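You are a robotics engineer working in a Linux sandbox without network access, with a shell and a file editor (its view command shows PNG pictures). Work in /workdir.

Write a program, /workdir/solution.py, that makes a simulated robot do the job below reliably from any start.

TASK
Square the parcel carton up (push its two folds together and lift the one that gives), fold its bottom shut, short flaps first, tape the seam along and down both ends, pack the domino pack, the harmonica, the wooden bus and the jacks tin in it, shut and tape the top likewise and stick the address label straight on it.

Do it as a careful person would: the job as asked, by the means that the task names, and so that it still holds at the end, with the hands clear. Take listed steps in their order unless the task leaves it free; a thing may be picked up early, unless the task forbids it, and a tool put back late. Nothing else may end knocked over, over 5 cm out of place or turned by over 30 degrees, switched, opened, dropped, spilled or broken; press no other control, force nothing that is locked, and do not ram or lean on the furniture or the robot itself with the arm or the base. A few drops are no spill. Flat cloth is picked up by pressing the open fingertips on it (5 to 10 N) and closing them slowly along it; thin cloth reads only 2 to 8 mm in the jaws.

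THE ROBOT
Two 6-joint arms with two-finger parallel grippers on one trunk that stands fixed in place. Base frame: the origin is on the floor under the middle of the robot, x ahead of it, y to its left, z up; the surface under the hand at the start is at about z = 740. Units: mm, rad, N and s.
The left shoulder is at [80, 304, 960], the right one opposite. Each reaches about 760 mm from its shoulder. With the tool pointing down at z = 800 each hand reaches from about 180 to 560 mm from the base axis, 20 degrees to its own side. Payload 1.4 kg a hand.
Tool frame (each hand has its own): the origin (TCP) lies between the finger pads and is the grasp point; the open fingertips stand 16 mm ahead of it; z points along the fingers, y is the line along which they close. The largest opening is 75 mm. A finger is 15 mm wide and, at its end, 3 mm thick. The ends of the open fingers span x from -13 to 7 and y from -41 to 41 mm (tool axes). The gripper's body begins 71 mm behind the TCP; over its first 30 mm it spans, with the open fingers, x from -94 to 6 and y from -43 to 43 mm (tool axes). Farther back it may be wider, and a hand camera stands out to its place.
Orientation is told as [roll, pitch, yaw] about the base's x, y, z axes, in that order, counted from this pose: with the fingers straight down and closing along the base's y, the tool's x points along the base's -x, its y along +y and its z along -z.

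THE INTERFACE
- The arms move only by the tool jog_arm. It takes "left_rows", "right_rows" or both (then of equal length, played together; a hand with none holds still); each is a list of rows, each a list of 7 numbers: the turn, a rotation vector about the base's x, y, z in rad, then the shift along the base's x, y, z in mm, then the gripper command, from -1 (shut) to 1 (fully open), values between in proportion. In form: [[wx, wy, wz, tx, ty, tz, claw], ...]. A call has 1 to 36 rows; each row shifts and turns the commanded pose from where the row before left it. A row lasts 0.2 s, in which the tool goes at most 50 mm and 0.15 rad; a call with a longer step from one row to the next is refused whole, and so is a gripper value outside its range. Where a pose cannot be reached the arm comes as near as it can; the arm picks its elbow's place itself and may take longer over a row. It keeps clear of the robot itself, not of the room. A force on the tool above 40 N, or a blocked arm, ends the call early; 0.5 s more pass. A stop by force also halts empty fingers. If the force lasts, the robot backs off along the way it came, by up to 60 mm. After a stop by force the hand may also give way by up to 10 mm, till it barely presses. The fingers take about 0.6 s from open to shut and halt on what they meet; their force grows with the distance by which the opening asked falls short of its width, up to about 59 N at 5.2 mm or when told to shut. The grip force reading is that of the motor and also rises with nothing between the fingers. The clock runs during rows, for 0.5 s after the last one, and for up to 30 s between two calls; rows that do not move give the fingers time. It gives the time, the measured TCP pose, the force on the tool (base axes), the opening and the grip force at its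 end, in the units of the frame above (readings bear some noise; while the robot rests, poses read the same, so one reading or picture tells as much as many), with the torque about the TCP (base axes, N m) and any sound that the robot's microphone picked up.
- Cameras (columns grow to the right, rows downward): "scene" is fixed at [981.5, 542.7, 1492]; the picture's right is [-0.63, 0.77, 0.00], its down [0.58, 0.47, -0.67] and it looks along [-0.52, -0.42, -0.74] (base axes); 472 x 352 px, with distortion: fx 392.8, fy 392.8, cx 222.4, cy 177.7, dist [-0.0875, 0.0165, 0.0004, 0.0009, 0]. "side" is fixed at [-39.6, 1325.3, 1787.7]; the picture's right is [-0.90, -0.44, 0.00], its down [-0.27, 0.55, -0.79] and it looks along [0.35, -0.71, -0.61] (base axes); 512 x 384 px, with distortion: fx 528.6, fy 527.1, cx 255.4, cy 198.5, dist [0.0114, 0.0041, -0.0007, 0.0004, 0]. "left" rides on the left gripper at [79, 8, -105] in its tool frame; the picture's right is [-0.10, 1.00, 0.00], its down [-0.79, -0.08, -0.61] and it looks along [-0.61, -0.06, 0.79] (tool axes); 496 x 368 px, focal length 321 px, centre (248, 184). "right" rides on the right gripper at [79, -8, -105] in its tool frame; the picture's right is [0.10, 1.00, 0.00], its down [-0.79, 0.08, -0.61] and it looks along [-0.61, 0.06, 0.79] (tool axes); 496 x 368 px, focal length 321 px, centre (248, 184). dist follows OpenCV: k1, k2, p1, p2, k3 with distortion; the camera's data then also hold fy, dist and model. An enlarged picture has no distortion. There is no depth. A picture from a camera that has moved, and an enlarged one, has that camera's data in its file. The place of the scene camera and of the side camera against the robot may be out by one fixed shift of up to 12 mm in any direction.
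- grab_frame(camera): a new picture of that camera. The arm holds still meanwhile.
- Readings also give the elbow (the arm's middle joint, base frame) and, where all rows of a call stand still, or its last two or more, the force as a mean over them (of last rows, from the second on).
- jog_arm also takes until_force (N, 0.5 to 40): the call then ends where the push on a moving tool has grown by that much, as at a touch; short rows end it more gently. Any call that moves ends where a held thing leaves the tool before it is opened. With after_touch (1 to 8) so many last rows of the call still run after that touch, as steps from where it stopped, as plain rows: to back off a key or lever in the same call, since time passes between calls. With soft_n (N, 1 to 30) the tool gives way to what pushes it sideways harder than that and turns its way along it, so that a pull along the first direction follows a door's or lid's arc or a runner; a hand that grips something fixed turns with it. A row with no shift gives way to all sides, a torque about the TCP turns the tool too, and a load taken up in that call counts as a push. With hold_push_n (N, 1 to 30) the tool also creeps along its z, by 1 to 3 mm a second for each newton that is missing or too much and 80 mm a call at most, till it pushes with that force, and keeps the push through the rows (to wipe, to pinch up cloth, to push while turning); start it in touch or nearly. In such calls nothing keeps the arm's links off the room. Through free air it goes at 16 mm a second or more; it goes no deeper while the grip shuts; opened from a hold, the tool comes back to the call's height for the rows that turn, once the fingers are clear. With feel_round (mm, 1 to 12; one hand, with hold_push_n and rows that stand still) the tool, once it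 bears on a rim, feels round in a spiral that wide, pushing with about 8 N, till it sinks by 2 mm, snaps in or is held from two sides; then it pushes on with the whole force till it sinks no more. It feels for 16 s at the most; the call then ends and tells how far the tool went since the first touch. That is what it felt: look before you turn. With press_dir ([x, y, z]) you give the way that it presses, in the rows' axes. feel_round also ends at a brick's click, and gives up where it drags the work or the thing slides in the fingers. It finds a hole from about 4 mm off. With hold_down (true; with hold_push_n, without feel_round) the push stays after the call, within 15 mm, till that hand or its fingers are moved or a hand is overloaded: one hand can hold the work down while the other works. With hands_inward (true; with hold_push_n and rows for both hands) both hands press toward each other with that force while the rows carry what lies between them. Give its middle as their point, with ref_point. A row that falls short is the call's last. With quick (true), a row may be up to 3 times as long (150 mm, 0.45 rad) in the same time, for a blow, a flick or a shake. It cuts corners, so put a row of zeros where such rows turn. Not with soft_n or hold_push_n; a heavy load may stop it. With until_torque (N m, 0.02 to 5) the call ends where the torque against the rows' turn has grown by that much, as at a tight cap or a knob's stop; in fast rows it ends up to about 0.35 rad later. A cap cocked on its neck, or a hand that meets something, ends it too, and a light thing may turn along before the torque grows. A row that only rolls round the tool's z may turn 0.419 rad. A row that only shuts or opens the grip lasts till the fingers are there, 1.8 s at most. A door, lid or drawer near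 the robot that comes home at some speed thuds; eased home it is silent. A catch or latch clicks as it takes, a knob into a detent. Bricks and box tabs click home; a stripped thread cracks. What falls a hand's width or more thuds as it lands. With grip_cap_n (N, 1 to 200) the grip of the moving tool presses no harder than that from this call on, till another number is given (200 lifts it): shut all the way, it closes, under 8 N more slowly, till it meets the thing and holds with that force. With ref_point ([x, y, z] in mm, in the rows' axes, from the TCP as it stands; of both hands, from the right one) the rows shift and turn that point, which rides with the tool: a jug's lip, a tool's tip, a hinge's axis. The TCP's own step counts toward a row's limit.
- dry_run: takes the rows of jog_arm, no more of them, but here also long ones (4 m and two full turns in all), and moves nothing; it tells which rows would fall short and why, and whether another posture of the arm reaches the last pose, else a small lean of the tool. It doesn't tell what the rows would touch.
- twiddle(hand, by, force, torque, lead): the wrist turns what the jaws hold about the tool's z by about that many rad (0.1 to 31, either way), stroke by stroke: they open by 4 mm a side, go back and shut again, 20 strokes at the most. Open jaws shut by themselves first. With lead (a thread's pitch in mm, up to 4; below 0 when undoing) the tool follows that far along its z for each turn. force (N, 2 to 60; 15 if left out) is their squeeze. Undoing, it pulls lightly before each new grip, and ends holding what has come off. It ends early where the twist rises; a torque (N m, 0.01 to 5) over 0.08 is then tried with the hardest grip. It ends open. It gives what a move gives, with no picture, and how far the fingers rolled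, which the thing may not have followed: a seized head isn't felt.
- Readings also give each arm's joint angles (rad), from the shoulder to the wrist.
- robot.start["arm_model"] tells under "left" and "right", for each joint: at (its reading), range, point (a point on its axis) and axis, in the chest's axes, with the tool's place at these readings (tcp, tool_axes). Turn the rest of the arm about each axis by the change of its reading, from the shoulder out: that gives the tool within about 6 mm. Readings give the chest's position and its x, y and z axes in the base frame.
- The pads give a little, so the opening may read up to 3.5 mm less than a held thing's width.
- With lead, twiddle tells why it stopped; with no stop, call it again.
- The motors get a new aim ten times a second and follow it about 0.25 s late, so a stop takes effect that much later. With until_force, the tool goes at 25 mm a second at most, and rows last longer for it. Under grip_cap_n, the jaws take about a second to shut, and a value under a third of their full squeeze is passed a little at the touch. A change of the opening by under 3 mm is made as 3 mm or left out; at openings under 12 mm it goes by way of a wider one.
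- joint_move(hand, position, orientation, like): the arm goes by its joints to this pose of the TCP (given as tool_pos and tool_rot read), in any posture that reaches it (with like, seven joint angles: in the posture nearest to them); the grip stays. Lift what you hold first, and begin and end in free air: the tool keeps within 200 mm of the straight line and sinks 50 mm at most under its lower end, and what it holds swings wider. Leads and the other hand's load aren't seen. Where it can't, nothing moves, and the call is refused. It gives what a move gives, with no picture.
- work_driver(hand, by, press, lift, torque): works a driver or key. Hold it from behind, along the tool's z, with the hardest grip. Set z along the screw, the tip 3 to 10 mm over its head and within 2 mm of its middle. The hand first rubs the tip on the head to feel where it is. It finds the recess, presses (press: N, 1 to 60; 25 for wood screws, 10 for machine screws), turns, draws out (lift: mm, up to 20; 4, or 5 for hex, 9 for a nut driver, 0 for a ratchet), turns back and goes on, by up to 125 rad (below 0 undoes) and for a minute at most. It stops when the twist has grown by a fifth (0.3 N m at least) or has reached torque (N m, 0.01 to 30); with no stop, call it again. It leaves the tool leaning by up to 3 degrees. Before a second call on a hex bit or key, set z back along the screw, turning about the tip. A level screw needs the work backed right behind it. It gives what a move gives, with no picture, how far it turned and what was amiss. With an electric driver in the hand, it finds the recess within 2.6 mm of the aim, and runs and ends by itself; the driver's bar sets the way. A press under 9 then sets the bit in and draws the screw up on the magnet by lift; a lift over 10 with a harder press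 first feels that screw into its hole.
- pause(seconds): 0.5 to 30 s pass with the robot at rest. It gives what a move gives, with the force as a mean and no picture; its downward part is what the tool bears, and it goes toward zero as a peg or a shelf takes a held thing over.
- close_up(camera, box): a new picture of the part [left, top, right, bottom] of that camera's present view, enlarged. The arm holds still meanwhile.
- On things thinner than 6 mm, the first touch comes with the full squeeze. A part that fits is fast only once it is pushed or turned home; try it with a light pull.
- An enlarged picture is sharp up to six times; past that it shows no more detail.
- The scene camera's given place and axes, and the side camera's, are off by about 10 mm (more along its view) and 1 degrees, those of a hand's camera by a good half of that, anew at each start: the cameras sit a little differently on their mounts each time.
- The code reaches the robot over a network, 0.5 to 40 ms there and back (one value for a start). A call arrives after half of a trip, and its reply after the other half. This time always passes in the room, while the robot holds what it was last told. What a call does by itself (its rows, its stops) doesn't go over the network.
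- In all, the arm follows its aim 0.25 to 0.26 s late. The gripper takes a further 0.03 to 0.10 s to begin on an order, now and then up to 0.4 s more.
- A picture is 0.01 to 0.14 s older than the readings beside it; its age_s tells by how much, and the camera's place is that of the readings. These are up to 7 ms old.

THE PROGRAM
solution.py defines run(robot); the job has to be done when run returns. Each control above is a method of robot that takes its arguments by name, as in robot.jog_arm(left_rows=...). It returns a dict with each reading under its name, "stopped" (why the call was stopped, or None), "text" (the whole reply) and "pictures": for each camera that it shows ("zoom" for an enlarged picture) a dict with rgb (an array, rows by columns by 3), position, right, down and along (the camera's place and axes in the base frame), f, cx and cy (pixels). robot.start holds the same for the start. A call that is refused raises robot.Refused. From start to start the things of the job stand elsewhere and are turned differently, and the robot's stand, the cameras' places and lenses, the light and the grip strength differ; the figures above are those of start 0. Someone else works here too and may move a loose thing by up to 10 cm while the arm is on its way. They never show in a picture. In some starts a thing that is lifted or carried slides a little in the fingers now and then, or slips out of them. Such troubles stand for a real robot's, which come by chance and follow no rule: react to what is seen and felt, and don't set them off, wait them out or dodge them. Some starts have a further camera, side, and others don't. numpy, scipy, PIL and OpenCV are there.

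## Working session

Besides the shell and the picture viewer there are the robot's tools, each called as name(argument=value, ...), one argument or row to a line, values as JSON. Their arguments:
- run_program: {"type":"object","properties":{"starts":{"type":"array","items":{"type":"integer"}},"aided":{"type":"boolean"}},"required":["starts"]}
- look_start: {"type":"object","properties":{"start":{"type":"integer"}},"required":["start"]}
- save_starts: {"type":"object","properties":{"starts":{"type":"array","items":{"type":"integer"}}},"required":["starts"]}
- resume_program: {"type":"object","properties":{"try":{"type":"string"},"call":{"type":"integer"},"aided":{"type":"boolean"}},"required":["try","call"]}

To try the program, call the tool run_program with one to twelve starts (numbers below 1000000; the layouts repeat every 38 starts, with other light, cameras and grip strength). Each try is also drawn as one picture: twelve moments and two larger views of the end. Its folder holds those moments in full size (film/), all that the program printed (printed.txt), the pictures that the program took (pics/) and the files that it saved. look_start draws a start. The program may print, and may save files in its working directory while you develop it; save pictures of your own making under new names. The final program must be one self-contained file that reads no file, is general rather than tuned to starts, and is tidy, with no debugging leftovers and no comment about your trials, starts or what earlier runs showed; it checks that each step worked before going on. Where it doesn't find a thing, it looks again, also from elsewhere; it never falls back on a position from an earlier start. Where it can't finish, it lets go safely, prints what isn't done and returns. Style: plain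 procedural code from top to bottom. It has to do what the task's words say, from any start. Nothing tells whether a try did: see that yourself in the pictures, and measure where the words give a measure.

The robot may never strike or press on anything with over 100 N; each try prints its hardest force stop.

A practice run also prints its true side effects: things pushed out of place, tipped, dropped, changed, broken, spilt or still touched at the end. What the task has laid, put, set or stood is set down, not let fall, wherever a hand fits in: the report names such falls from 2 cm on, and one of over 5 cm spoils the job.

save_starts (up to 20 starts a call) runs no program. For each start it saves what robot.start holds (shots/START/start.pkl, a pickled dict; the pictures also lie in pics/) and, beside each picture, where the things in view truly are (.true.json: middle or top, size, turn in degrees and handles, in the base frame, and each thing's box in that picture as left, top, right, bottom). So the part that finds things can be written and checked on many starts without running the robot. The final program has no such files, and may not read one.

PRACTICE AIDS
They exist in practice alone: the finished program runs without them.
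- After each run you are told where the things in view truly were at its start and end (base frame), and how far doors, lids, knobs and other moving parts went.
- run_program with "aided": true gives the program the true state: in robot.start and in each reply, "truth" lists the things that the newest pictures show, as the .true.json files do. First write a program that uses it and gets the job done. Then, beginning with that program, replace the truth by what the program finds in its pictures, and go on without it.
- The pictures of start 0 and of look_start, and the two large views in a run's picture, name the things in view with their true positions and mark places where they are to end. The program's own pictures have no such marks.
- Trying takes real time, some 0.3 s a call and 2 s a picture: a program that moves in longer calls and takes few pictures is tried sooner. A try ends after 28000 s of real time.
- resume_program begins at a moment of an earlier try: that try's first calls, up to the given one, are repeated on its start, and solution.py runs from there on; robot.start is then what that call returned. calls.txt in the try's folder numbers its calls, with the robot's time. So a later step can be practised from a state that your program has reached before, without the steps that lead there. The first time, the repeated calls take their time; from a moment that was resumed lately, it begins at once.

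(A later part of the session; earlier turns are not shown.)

```bash
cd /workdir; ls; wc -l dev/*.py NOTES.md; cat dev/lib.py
```

```text
NOTES.md
dev
pics
runs
shots
solution.py
start0
tools
v
  363 dev/lib.py
   29 dev/mock.py
   28 dev/pack_study.py
  393 dev/st1.py
   52 NOTES.md
  865 total
import numpy as np, json, pickle, cv2
from scipy.spatial.transform import Rotation as Rot
np.set_printoptions(precision=1,suppress=True,linewidth=170)
A=lambda *a: np.array(a[0] if len(a)==1 else a,float)
R0=np.diag([-1.,1,-1])
X,Y,Z=np.eye(3)
def unit(v): v=np.asarray(v,float); return v/np.linalg.norm(v)
def rv(w): return Rot.from_rotvec(w).as_matrix()
def logr(R): return Rot.from_matrix(R).as_rotvec()
def Rrpy(rpy): return Rot.from_euler('xyz',rpy).as_matrix()@R0
def rpy_of(R): return Rot.from_matrix(R@R0.T).as_euler('xyz')
def frame(z,x=None,y=None):
    z=unit(z)
    if x is not None:
        x=unit(A(x)-z*(z@A(x))); y=np.cross(z,x)
    else:
        y=unit(A(y)-z*(z@A(y))); x=np.cross(y,z)
    return np.c_[x,y,z]
BASE={'left':A(60,300,960),'right':A(60,-300,960)}
LO=A(-2.583,-1.536,0.035,-1.536,0.035,-2.059);HI=A(3.019,2.059,3.054,1.536,3.107,2.059)
L2=np.hypot(245,60);B2=np.arctan2(60,245)
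def ik(h,p,R):
    """six joint angles and the margin (rad) to the nearest limit"""
    sg=-1 if h=='left' else 1
    w=A(p)-44*R[:,0]-166.3*R[:,2]-BASE[h]
    a=np.arctan2(w[1],w[0]); e=A(np.cos(a),np.sin(a),0); n=A(-e[1],e[0],0)
    z=R[:,2]; ph=np.arctan2(z@e,z[2])
    if ph<-1.0: ph+=2*np.pi
    b=np.arcsin(np.clip(z@n,-1,1))
    r=w@e-20-74*np.sin(ph); hh=w[2]-74*np.cos(ph); D=np.hypot(r,hh)
    c=(D*D-264**2-L2**2)/(2*264*L2)
    el=np.arccos(np.clip(c,-1,1))
    q2=np.arctan2(r,hh)-np.arctan2(L2*np.sin(el),264+L2*np.cos(el))
    q3=el+B2; q4=ph-q2-q3
    Rn=rv(Z*a)@rv(Y*(ph-np.pi))@rv(X*b)@R0
    M=Rn.T@R; roll=np.arctan2(M[1,0],M[0,0])
    q=A(sg*a,q2,q3,q4,np.pi/2-sg*b,sg*roll)
    m=min((q-LO).min(),(HI-q).min(),el-0.25 if c<1 else -0.25-(c-1))
    return q,m
def fk(h,q):
    sg=-1 if h=='left' else 1
    a=sg*q[0]; ph=q[1]+q[2]+q[3]; b=(np.pi/2-q[4])*sg
    e=A(np.cos(a),np.sin(a),0)
    d=lambda t: e*np.sin(t)+Z*np.cos(t)
    sh=BASE[h]+20*e; el=sh+264*d(q[1]); wr=el+L2*d(q[1]+q[2]-B2); w5=wr+74*d(ph)
    R=rv(Z*a)@rv(Y*(ph-np.pi))@rv(X*b)@R0@rv(Z*sg*q[5])
    return w5+44*R[:,0]+166.3*R[:,2],R,(sh,el,wr,w5)
def cam_in_tool(h):
    s=1 if h=='left' else -1
    return A(79,8*s,-105),np.c_[unit([-0.10*s,1,0]),unit([-0.79,-0.08*s,-0.61]),unit([-0.61,-0.06*s,0.79])]
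class Bot:
    def __init__(s,robot):
        s.r=robot;s.s=robot.start;s.cmd={};s.g={};s.truth={};s.n=0;s.log=[]
        s.upd(robot.start)
        for h in BASE: s.sync(h); s.g[h]=float(np.clip(s.s[h+'_grip_width']/37.5-1,-1,1))
    def upd(s,r):
        if 'left_tool_pos' in r: s.s=r
        for t in r.get('truth') or []: s.truth[t['name']]=t
        s.last=r
        s.log.append({k:v for k,v in r.items() if k not in('pictures','text','arm_model')})
        return r
    def pose(s,h): return A(s.s[h+'_tool_pos']),Rrpy(s.s[h+'_tool_rot'])
    def q(s,h): return A(s.s[h+'_joint angles'])[[0,1,3,4,5,6]]
    def sync(s,h): s.cmd[h]=s.pose(h)
    def show(s,tag='',hs=('left','right')):
        r=s.s
        print(f"[{s.n}] t={r['time_s']} {tag}",'STOP' if r['stopped'] else '',end='')
        for h in hs:
            p,R=s.pose(h)
            print('   ',h[0],p,'err',p-s.cmd[h][0],np.degrees(logr(R@s.cmd[h][1].T)),'F',A(r[h+'_force']),'w',r[h+'_grip_width'],r[h+'_gripper_force'])
        for l in r['text'].split('\n'):
            if not l.startswith(('left_','right_','chest','time_s','left joints','right joints')): print('    !',l[:130]) if 'as much as was asked' not in l else 0
    def call(s,name,**k):
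        s.n+=1
        return s.upd(getattr(s.r,name)(**k))
    def path(s,tag='',v=40,w=0.12,wait=0,quiet=False,**k):
        """left=/right=: list of (p,R[,g]) waypoints (same count)"""
        W={h:k.pop(h) for h in list(BASE) if h in k}
        rows={h:[] for h in W};cur={h:s.cmd[h] for h in W};poses={h:[] for h in W}
        for i in range(len(next(iter(W.values())))):
            d={};n=1
            for h in W:
                wp=W[h][i];p=cur[h][0] if wp[0] is None else A(wp[0]);R=cur[h][1] if wp[1] is None else wp[1]
                if len(wp)>2: s.g[h]=wp[2]
                d[h]=(logr(R@cur[h][1].T),p-cur[h][0])
                n=max(n,int(np.ceil(max(np.linalg.norm(d[h][0])/w,np.linalg.norm(d[h][1])/v)-1e-6)))
                m=ik(h,p,R)
                if m[1]<0: print('   UNREACH',h,p,m[0].round(2).tolist(),round(m[1],2))
            for h in W:
                for j in range(1,n+1):
                    rows[h].append([float(x) for x in np.r_[d[h][0]/n,d[h][1]/n,s.g[h]]])
                    poses[h].append((cur[h][0]+d[h][1]*j/n,rv(d[h][0]*j/n)@cur[h][1]))
                cur[h]=poses[h][-1]
        for h in W:
            rows[h]+=[[0]*6+[float(s.g[h])]]*wait;poses[h]+=[cur[h]]*wait
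        N=len(rows[h])
        for i in range(0,N,36):
            r=s.call('jog_arm',**{h+'_rows':rows[h][i:i+36] for h in W},**k)
            for h in W: s.cmd[h]=poses[h][min(i+35,N-1)]
            s.log[-1]['cmd']=dict(s.cmd);s.log[-1]['g']=dict(s.g)
            if 'out of reach' in r['text']:
                s.show(tag+' SHORT',list(W));print([l for l in r['text'].split('\n') if 'out of reach' in l][0][50:330])
                if max(np.linalg.norm(s.pose(h)[0]-s.cmd[h][0]) for h in W)>25: dump(s);raise SystemExit
            if r['stopped']:
                if not quiet or 'until_force' not in k: s.show(tag,list(W))
                for h in W: s.sync(h)
                s.log[-1]['cmd']=dict(s.cmd)
                return r
        if not quiet: s.show(tag,list(W))
        return r
    def go(s,h,p=None,R=None,g=None,**k):
        return s.path(**{h:[(p,R) if g is None else (p,R,g)]},**k)
    def by(s,h,d,**k): return s.go(h,s.cmd[h][0]+A(d),**k)
    def grip(s,h,g,**k): return s.go(h,g=g,wait=k.pop('wait',3),**k)
    def jm(s,h,p,R,tag=''):
        q,m=ik(h,p,R)
        r=s.call('joint_move',hand=h,position=[float(x) for x in p],orientation=[float(x) for x in rpy_of(R)],like=[float(x) for x in np.insert(q,2,0)])
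        s.cmd[h]=(A(p),R);s.log[-1]['cmd']=dict(s.cmd);s.log[-1]['g']=dict(s.g);s.show(tag+' jm',[h]);return r
    def pic(s,c,name=None):
        p=s.call('grab_frame',camera=c)['pictures'][c]
        if name: s.save(p,name)
        return p
    def save(s,p,name):
        cv2.imwrite(name+'.png',p['rgb'][:,:,::-1]);pickle.dump((p,dict(s.truth),s.log[-1],{k:v for k,v in s.s.items() if k!='pictures'}),open(name+'.pkl','wb'))
    def caminfo(s,c):
        if c in BASE:
            p,R=s.pose(c);t,C=cam_in_tool(c);C=R@C
            return dict(position=p+R@t,right=C[:,0],down=C[:,1],along=C[:,2],f=321.4,cx=248,cy=184,size=(496,368))
        return s.fixed[c]
    def zoom(s,c,P,rad,name=None):
        k=s.caminfo(c);d=A(P)-k['position'];zz=d@k['along']
        u=k['cx']+k['f']*(d@k['right'])/zz;v=k['cy']+k['f']*(d@k['down'])/zz
        W,H=k['size'] if 'size' in k else k['rgb'].shape[1::-1]
        hh=min(k['f']*rad/zz,H/2);ww=hh*W/H
        u=np.clip(u,ww,W-ww);v=np.clip(v,hh,H-hh)
        p=s.call('close_up',camera=c,box=[int(u-ww),int(v-hh),int(u+ww),int(v+hh)])['pictures']['zoom']
        if name: s.save(p,name)
        return p
def look_pose(h,target,dist,az,el,uv=(248,110),roll=0):
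    """tool pose that has the target at pixel uv, seen from direction (az,el) in degrees"""
    az,el=np.radians([az,el]);d=A(np.cos(az)*np.cos(el),np.sin(az)*np.cos(el),-np.sin(el))
    t,C=cam_in_tool(h);ray=unit(C@A((uv[0]-248)/321.4,(uv[1]-184)/321.4,1))
    F1=frame(ray,y=Y);F2=frame(d,y=A(-np.sin(az),np.cos(az),0))
    R=rv(d*roll)@F2@F1.T
    return A(target)-d*dist-R@t,R
def start(robot,s0=None):
    b=Bot(robot)
    src=robot.start if s0 is None else pickle.load(open(f'/workdir/shots/{s0}/start.pkl','rb'))
    b.fixed={c:src['pictures'][c] for c in('scene','side') if c in src['pictures']}
    return b
def tr(b,cams=('scene',),tag=''):
    if cams: b.truth={}
    for c in cams: b.pic(c)
    o=[]
    for n,t in b.truth.items():
        if 'carton' in n:
            n=n.replace('parcel carton','').strip()
            if 'now' in t: o.append(''.join(w[0] for w in n.replace('back','K').split())+f"={t['now']:.0f}")
            elif 'centre' in t: o.append(f"C{t['centre']} yaw{t['yaw']} tilt{t['tilt']}")
    print('  TRUTH',tag,'; '.join(sorted(o)))
def touch(b,h,d,f=5,**k):
    r=b.by(h,d,v=5,until_force=f,**k);return b.pose(h)[0]

def correct(b,des,k=1.0,**kw):
    """move the command so that the measured pose nears the desired one; des={hand:(p,R)}"""
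    W={}
    for h,(p,R) in des.items():
        pm,Rm=b.pose(h);pc,Rc=b.cmd[h]
        W[h]=[(pc+k*(A(p)-pm),rv(k*logr(R@Rm.T))@Rc)]
    return b.path(**W,**kw)
def hand_cloud(h,w=0):
    P=[]
    for z,x0,t in((16,-5,3),(8,-12,4),(0,-19,6),(-10,-28,8),(-22,-39,13),(-35,-52,19),(-48,-72,25),(-57,-94,25),(-68,-94,25)):
        for x in np.linspace(x0,6,2+int((6-x0)/14)):
            for s in(-1,1):
                P+=[(x,s*w/2,z),(x,s*(w/2+t),z)]
    nf=len(P)
    for z in(-70,-90):
        for x in np.linspace(-94,6,6):
            for y in np.linspace(-45,45,5): P.append((x,y,z))
    for z in(-110,-135,-160,-190):
        for a in np.arange(0,6.28,.785): P.append((-44+29*np.cos(a),29*np.sin(a),z))
    P+=[(-85,y,-113) for y in(-15,15)]
    s=1 if h=='left' else -1
    P+=[(x,6*s,-127) for x in(0,20,40,60)]
    P+=[(88+dx,8*s+dy,-122+dz) for dx,dz in((-16,0),(16,0),(0,-16),(0,16)) for dy in(-14,14)]
    return A(P)
def arm_cloud(h,p,R):
    q,m=ik(h,p,R);_,_,(sh,el,wr,w5)=fk(h,q)
    d=unit(w5-wr);e=unit((w5-BASE[h])*[1,1,0]);n=np.cross(Z,e);o=np.cross(d,n)
    S=[(w5+o*t,30) for t in(0,25,50)]+[(wr,38),((wr+w5)/2+o*30,32)]+[(el+(wr-el)*t,36) for t in np.linspace(0,.9,6)]+[(sh+(el-sh)*t,40) for t in np.linspace(.3,1,4)]
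    return A([c for c,r in S]),A([r for c,r in S])
def boxdist(P,c,R,half):
    if len(half)==2:
        d=(P-c)@R;d=np.c_[np.hypot(d[:,0],d[:,1])-half[0],np.abs(d[:,2])-half[1]]
        return np.linalg.norm(np.maximum(d,0),axis=1)+np.minimum(d.max(1),0)
    d=np.abs((P-c)@R)-half
    return np.linalg.norm(np.maximum(d,0),axis=1)+np.minimum(d.max(1),0)
def obstacles(T):
    O={}
    for n,t in T.items():
        if 'centre' in t and 'size' in t and 'carton' not in n and 'gun' not in n:
            O[n]=(A(t['centre']),rv(Z*np.radians(t['yaw'])),A(t['size'])/2+[0,0,.5])
    if 'red tape gun' in T:
        t=T['red tape gun'];R=rv(Z*np.radians(t['yaw']));c=A(t['centre'])
        O['roll']=(c+R@A(30,12,0),R,A(50,29));O['handle']=(c+R@A(-93,-18,0),R,A(61,13,17));O['roller']=(c+R@A(120,-40,0),R,A(34,24,27))
    return O
def clear(h,p,R,O,w=0):
    P=p+hand_cloud(h,w)@R.T;C,r=arm_cloud(h,p,R)
    return {n:round(float(min(boxdist(P,*o).min(),(boxdist(C,*o)-r).min()))) for n,o in O.items()}
def alltruth(s):
    import glob
    T={}
    for f in glob.glob(f'/workdir/shots/{s}/pics/*.true.json'):
        for t in json.load(open(f))['things']: T[t['name']]=t
    if 'red tape gun' not in T: T['red tape gun']=dict(centre=list(A(T['packing board']['centre'])+[-15,-301,34]),yaw=2,size=[307,125,58])
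    return T
TIP=A(0,0,16)

def jac(h,q):
    p,R,_=fk(h,q);J=np.zeros((6,6))
    for i in range(6):
        d=np.zeros(6);d[i]=1e-5;p2,R2,_=fk(h,q+d);J[:3,i]=(p2-p)/1e-2;J[3:,i]=logr(R2@R.T)/1e-5
    return J
def dump(b): pickle.dump(b.log,open('log.pkl','wb'))
KP=A(250,220,220,11,12,9.5)
def push_pose(h,p,R,F,at=TIP):
    """command pose that makes the tool at (p,R) exert force F at the tool point at"""
    q=ik(h,p,R)[0];F=A(F);w=np.r_[F,np.cross(R@at/1000,F)]
    return fk(h,q+jac(h,q).T@w/KP)[:2]
def tip(b,h): p,R=b.pose(h);return p+R@TIP
def at_tip(t,R): return A(t)-R@TIP,R
def ang(b):
    T={t['name']:t for t in b.s['truth']}
    for k in('left wall','right wall'):
        if 'parcel carton '+k in T: return T['parcel carton '+k]['now']
    if 'parcel carton back wall' in T: return 180-T['parcel carton back wall']['now']
def resume(robot,run,call,s0):
    b=start(robot,s0);L=pickle.load(open(f'/workdir/runs/{run}/log.pkl','rb'))
    off=int(open(f'/workdir/runs/{run}/off.txt').read()) if __import__('os').path.exists(f'/workdir/runs/{run}/off.txt') else 0
    for e in L[:call-off+1][::-1]:
        if 'cmd' in e: b.cmd=dict(e['cmd']);b.g=dict(e.get('g',b.g));break
    open('off.txt','w').write(str(call));b.n=call;b.log[0]['cmd']=dict(b.cmd);b.log[0]['g']=dict(b.g)
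    return b

def fl(b,*n):
    T={t['name']:t for t in b.s['truth']}
    return [T.get('parcel carton '+k,{}).get('now') for k in n]
_HC={}
def hand_cloud(h,w=0):
    if (h,w) in _HC: return _HC[h,w]
    P=[];zz=[-68,-57,-48,-35,-22,-10,0,8,16];x0=[-94,-94,-72,-52,-39,-28,-19,-12,-5];tt=[25,25,25,19,13,8,6,4,3]
    for z in np.arange(16,-69,-4.):
        a=np.interp(z,zz,x0);t=np.interp(z,zz,tt)
        for x in np.linspace(a,6,2+int((6-a)/6)):
            for s in(-1,1): P+=[(x,s*w/2,z),(x,s*(w/2+t),z)]
    for z in(-70,-80,-90):
        for x in np.linspace(-94,6,14):
            for y in np.linspace(-45,45,12):
                if z==-70 or abs(y)==45 or x in(-94,6): P.append((x,y,z))
    for z in np.arange(-95,-195,-8):
        for a in np.arange(0,6.28,.4): P.append((-44+29*np.cos(a),29*np.sin(a),z))
    P+=[(-85,y,-113) for y in(-15,0,15)]
    s=1 if h=='left' else -1
    P+=[(x,6*s+dy,-127+dz) for x in range(-10,75,6) for dy,dz in((0,6),(6,0),(-6,0))]
    P+=[(88+dx*16*np.cos(.65)+dz*16*np.sin(.65),8*s+dy,-122+dx*16*np.sin(.65)-dz*16*np.cos(.65)) for dx in(-1,0,1) for dz in(-1,0,1) for dy in(-14,0,14)]
    _HC[h,w]=A(P);return _HC[h,w]
def carton(c,R,up=(0,0,0,0),down=(0,0,0,0)):
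    """panels of the square carton; R columns: long way, across, tube axis (up end); flap angles (deg): u+,u-,v+,v-"""
    O={};c=A(c)
    for i,(n,hw,d,L) in enumerate(((X,110,41,150),(-X,110,41,150),(Y,75,45.5,220),(-Y,75,45.5,220))):
        t=np.cross(Z,n);nm=('u+','u-','v+','v-')[i]
        O['w'+nm]=(c+R@(n*(hw+1.75)),R@np.c_[n,t,Z],A(1.75,L/2,d))
        for s,ang_,tag in((1,up,'U'),(-1,down,'D')):
            a=np.radians(ang_[i]);e=s*Z*np.cos(a)-n*np.sin(a);o=n*np.cos(a)+s*Z*np.sin(a)
            O[tag+nm]=(c+R@(n*hw+s*Z*d+e*38+o*1.75),R@np.c_[o,t,e],A(1.75,L/2-3,38))
    return O
BODY={'body':(A(0,0,900),np.eye(3),A(150,400,20))}
def worst(h,p,R,O,w=0,n=3):
    c=clear(h,p,R,O,w);return sorted(c.items(),key=lambda k:k[1])[:n]
def arms_gap(pl,Rl,pr,Rr,wl=0,wr=0):
    from scipy.spatial import cKDTree
    a=pl+hand_cloud('left',wl)@Rl.T;c=pr+hand_cloud('right',wr)@Rr.T
    Ca,ra=arm_cloud('left',pl,Rl);Cc,rc=arm_cloud('right',pr,Rr)
    ta,tc=cKDTree(a),cKDTree(c)
    return round(min(ta.query(c)[0].min(),(ta.query(Cc)[0]-rc).min(),(tc.query(Ca)[0]-ra).min(),(np.linalg.norm(Ca[:,None]-Cc,axis=2)-ra[:,None]-rc).min()))
def project(k,P):
    d=A(P)-k['position'];z=d@A(k['along']);x=d@A(k['right'])/z;y=d@A(k['down'])/z
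    if k.get('dist') is not None:
        k1,k2,p1,p2,k3=k['dist'];r=x*x+y*y;g=1+k1*r+k2*r*r+k3*r**3
        x,y=x*g+2*p1*x*y+p2*(r+2*x*x),y*g+p1*(r+2*y*y)+2*p2*x*y
    return np.stack([k['cx']+k['f']*x,k['cy']+k.get('fy',k['f'])*y],-1)
def ortho(k,o,ex,ey,w,h,s=2,grid=20):
    """picture resampled on the plane o+a*ex+b*ey (a to the right, b up), centred on o"""
    a,b_=np.meshgrid(np.arange(-w/2,w/2,1/s),np.arange(h/2,-h/2,-1/s))
    uv=project(k,A(o)+a[...,None]*A(ex)+b_[...,None]*A(ey)).astype('f4')
    im=cv2.remap(k['rgb'][:,:,::-1].copy(),uv[...,0],uv[...,1],cv2.INTER_CUBIC)
    if grid:
        for g in np.arange(-400,401,grid):
            for g2 in np.arange(-400,401,grid):
                cv2.circle(im,(int((g+w/2)*s),int((h/2-g2)*s)),3 if g==0==g2 else 1,(255,255,0) if g%100 or g2%100 else (255,0,255),-1)
    return im
ROLLER=A(142,-51,0);RR_=11.5
def gun_R(t,psi):
    h=t*np.sin(psi)+Z*np.cos(psi);zg=np.cross(Z,t);return np.c_[-h,np.cross(zg,-h),zg]
def gun_tool(P,Rg,beta,gx=-55):
    """tool pose that has the roller centre at P"""
    return A(P)+Rg@(A(gx,-21,0)-ROLLER),Rg@Rrpy([0,-beta,0])
def gun_boxes(P,Rg):
    c=A(P)-Rg@ROLLER
    return {'roll':(c+Rg@A(34,9,0),Rg,A(54,29)),'handle':(c+Rg@A(-92,-21,0),Rg,A(62,12,17)),'roller':(A(P),Rg,A(13,29)),'nose':(c+Rg@A(110,-35,0),Rg,A(40,25,29))}
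def gunT(b,cam='scene'):
    if cam: b.pic(cam)
    T=b.truth['red tape gun'];print('  GUN',T['centre'],T['yaw'],T['tilt'],T['handles']);return A(T['centre']),rv(Z*np.radians(T['yaw']))
def grasp_R(Rg,beta,flip): return Rg@Rrpy([0,-beta,0])@rv(Z*np.pi*flip)
def turn_path(R1,R2,h,p,n=6):
    """orientations from R1 to R2 by way of the joints"""
    q1,q2=ik(h,p,R1)[0],ik(h,p,R2)[0]
    return [(p,fk(h,q1+(q2-q1)*i/n)[1]) for i in range(1,n+1)]
# ---- carton model: c centre, R columns u (to left wall), v (front->back), w=u x v (points to the TOP end), th shear
def cpoints(c,R,th):
    u,v,w=R.T;e=-u*np.cos(th)+v*np.sin(th)
    W={'front':(c-76.75*e,45.5),'back':(c+76.75*e,45.5),'left':(c+111.75*u,41),'right':(c-111.75*u,41)}
    P={}
    for n,(p,d) in W.items():
        P[n+' wall']=p;P[n+' top flap']=p+d*w;P[n+' bottom flap']=p-d*w
    return P
def cfit(b,cams=('scene','side'),guess=None,quiet=False):
    from scipy.optimize import least_squares
    T={}
    for cam in cams:
        if cam in b.fixed or cam in BASE:
            b.pic(cam);T.update({t['name']:t for t in b.last['truth']})
    if not cams: T={t['name']:t for t in b.s['truth']}
    obs={};now={}
    for n,t in T.items():
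        if n=='parcel carton': obs['front wall']=A(t['centre'])
        elif n.startswith('parcel carton ') and 'now' in t:
            n=n[14:];obs[n]=A(t['pivot'] if 'flap' in n else t['centre']);now[n]=t['now']
    th=None
    for k in('left wall','right wall','back wall'):
        if k in now: th=np.radians(now[k] if k!='back wall' else 180-now[k])
    M=cpoints(np.zeros(3),np.eye(3),th if th else np.pi/2);ks=list(obs)
    a=A([M[k] for k in ks]);o=A([obs[k] for k in ks])
    R=Rot.align_vectors(o-o.mean(0),a-a.mean(0))[0].as_matrix();c=o.mean(0)-R@a.mean(0)
    err=np.abs(a@R.T+c-o).max()
    if not quiet: print('  CARTON',c,'u',(R[:,0]*100).round(),'w',(R[:,2]*100).round(),'th',None if th is None else round(np.degrees(th),1),'e%.0f'%err,' '.join(''.join(w[0] for w in k.replace('back','K').split())[:2]+'=%.0f'%v for k,v in sorted(now.items()) if 'flap' in k))
    b.now=now
    return c,R,th
_at=alltruth
def alltruth(s):
    import glob
    T={}
    for f in glob.glob(f'/workdir/shots/{s}/pics/*.true.json'):
        for t in json.load(open(f))['things']: T[t['name']]=t
    if 'packing board' not in T:
        if 'label feeder' in T: c=A(T['label feeder']['centre'])-[101,310,0]
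        elif 'red tape gun' in T: c=A(T['red tape gun']['centre'])+[15,301,0]
        else: c=A(T['parcel carton']['centre'])-[0,75,0]
        T['packing board']=dict(centre=[c[0],c[1],744],size=[920,360,9],yaw=-90)
    c=A(T['packing board']['centre'])
    if 'red tape gun' not in T: T['red tape gun']=dict(centre=list(c+[-15,-301,34]),yaw=2,size=[307,125,58])
    return T
```

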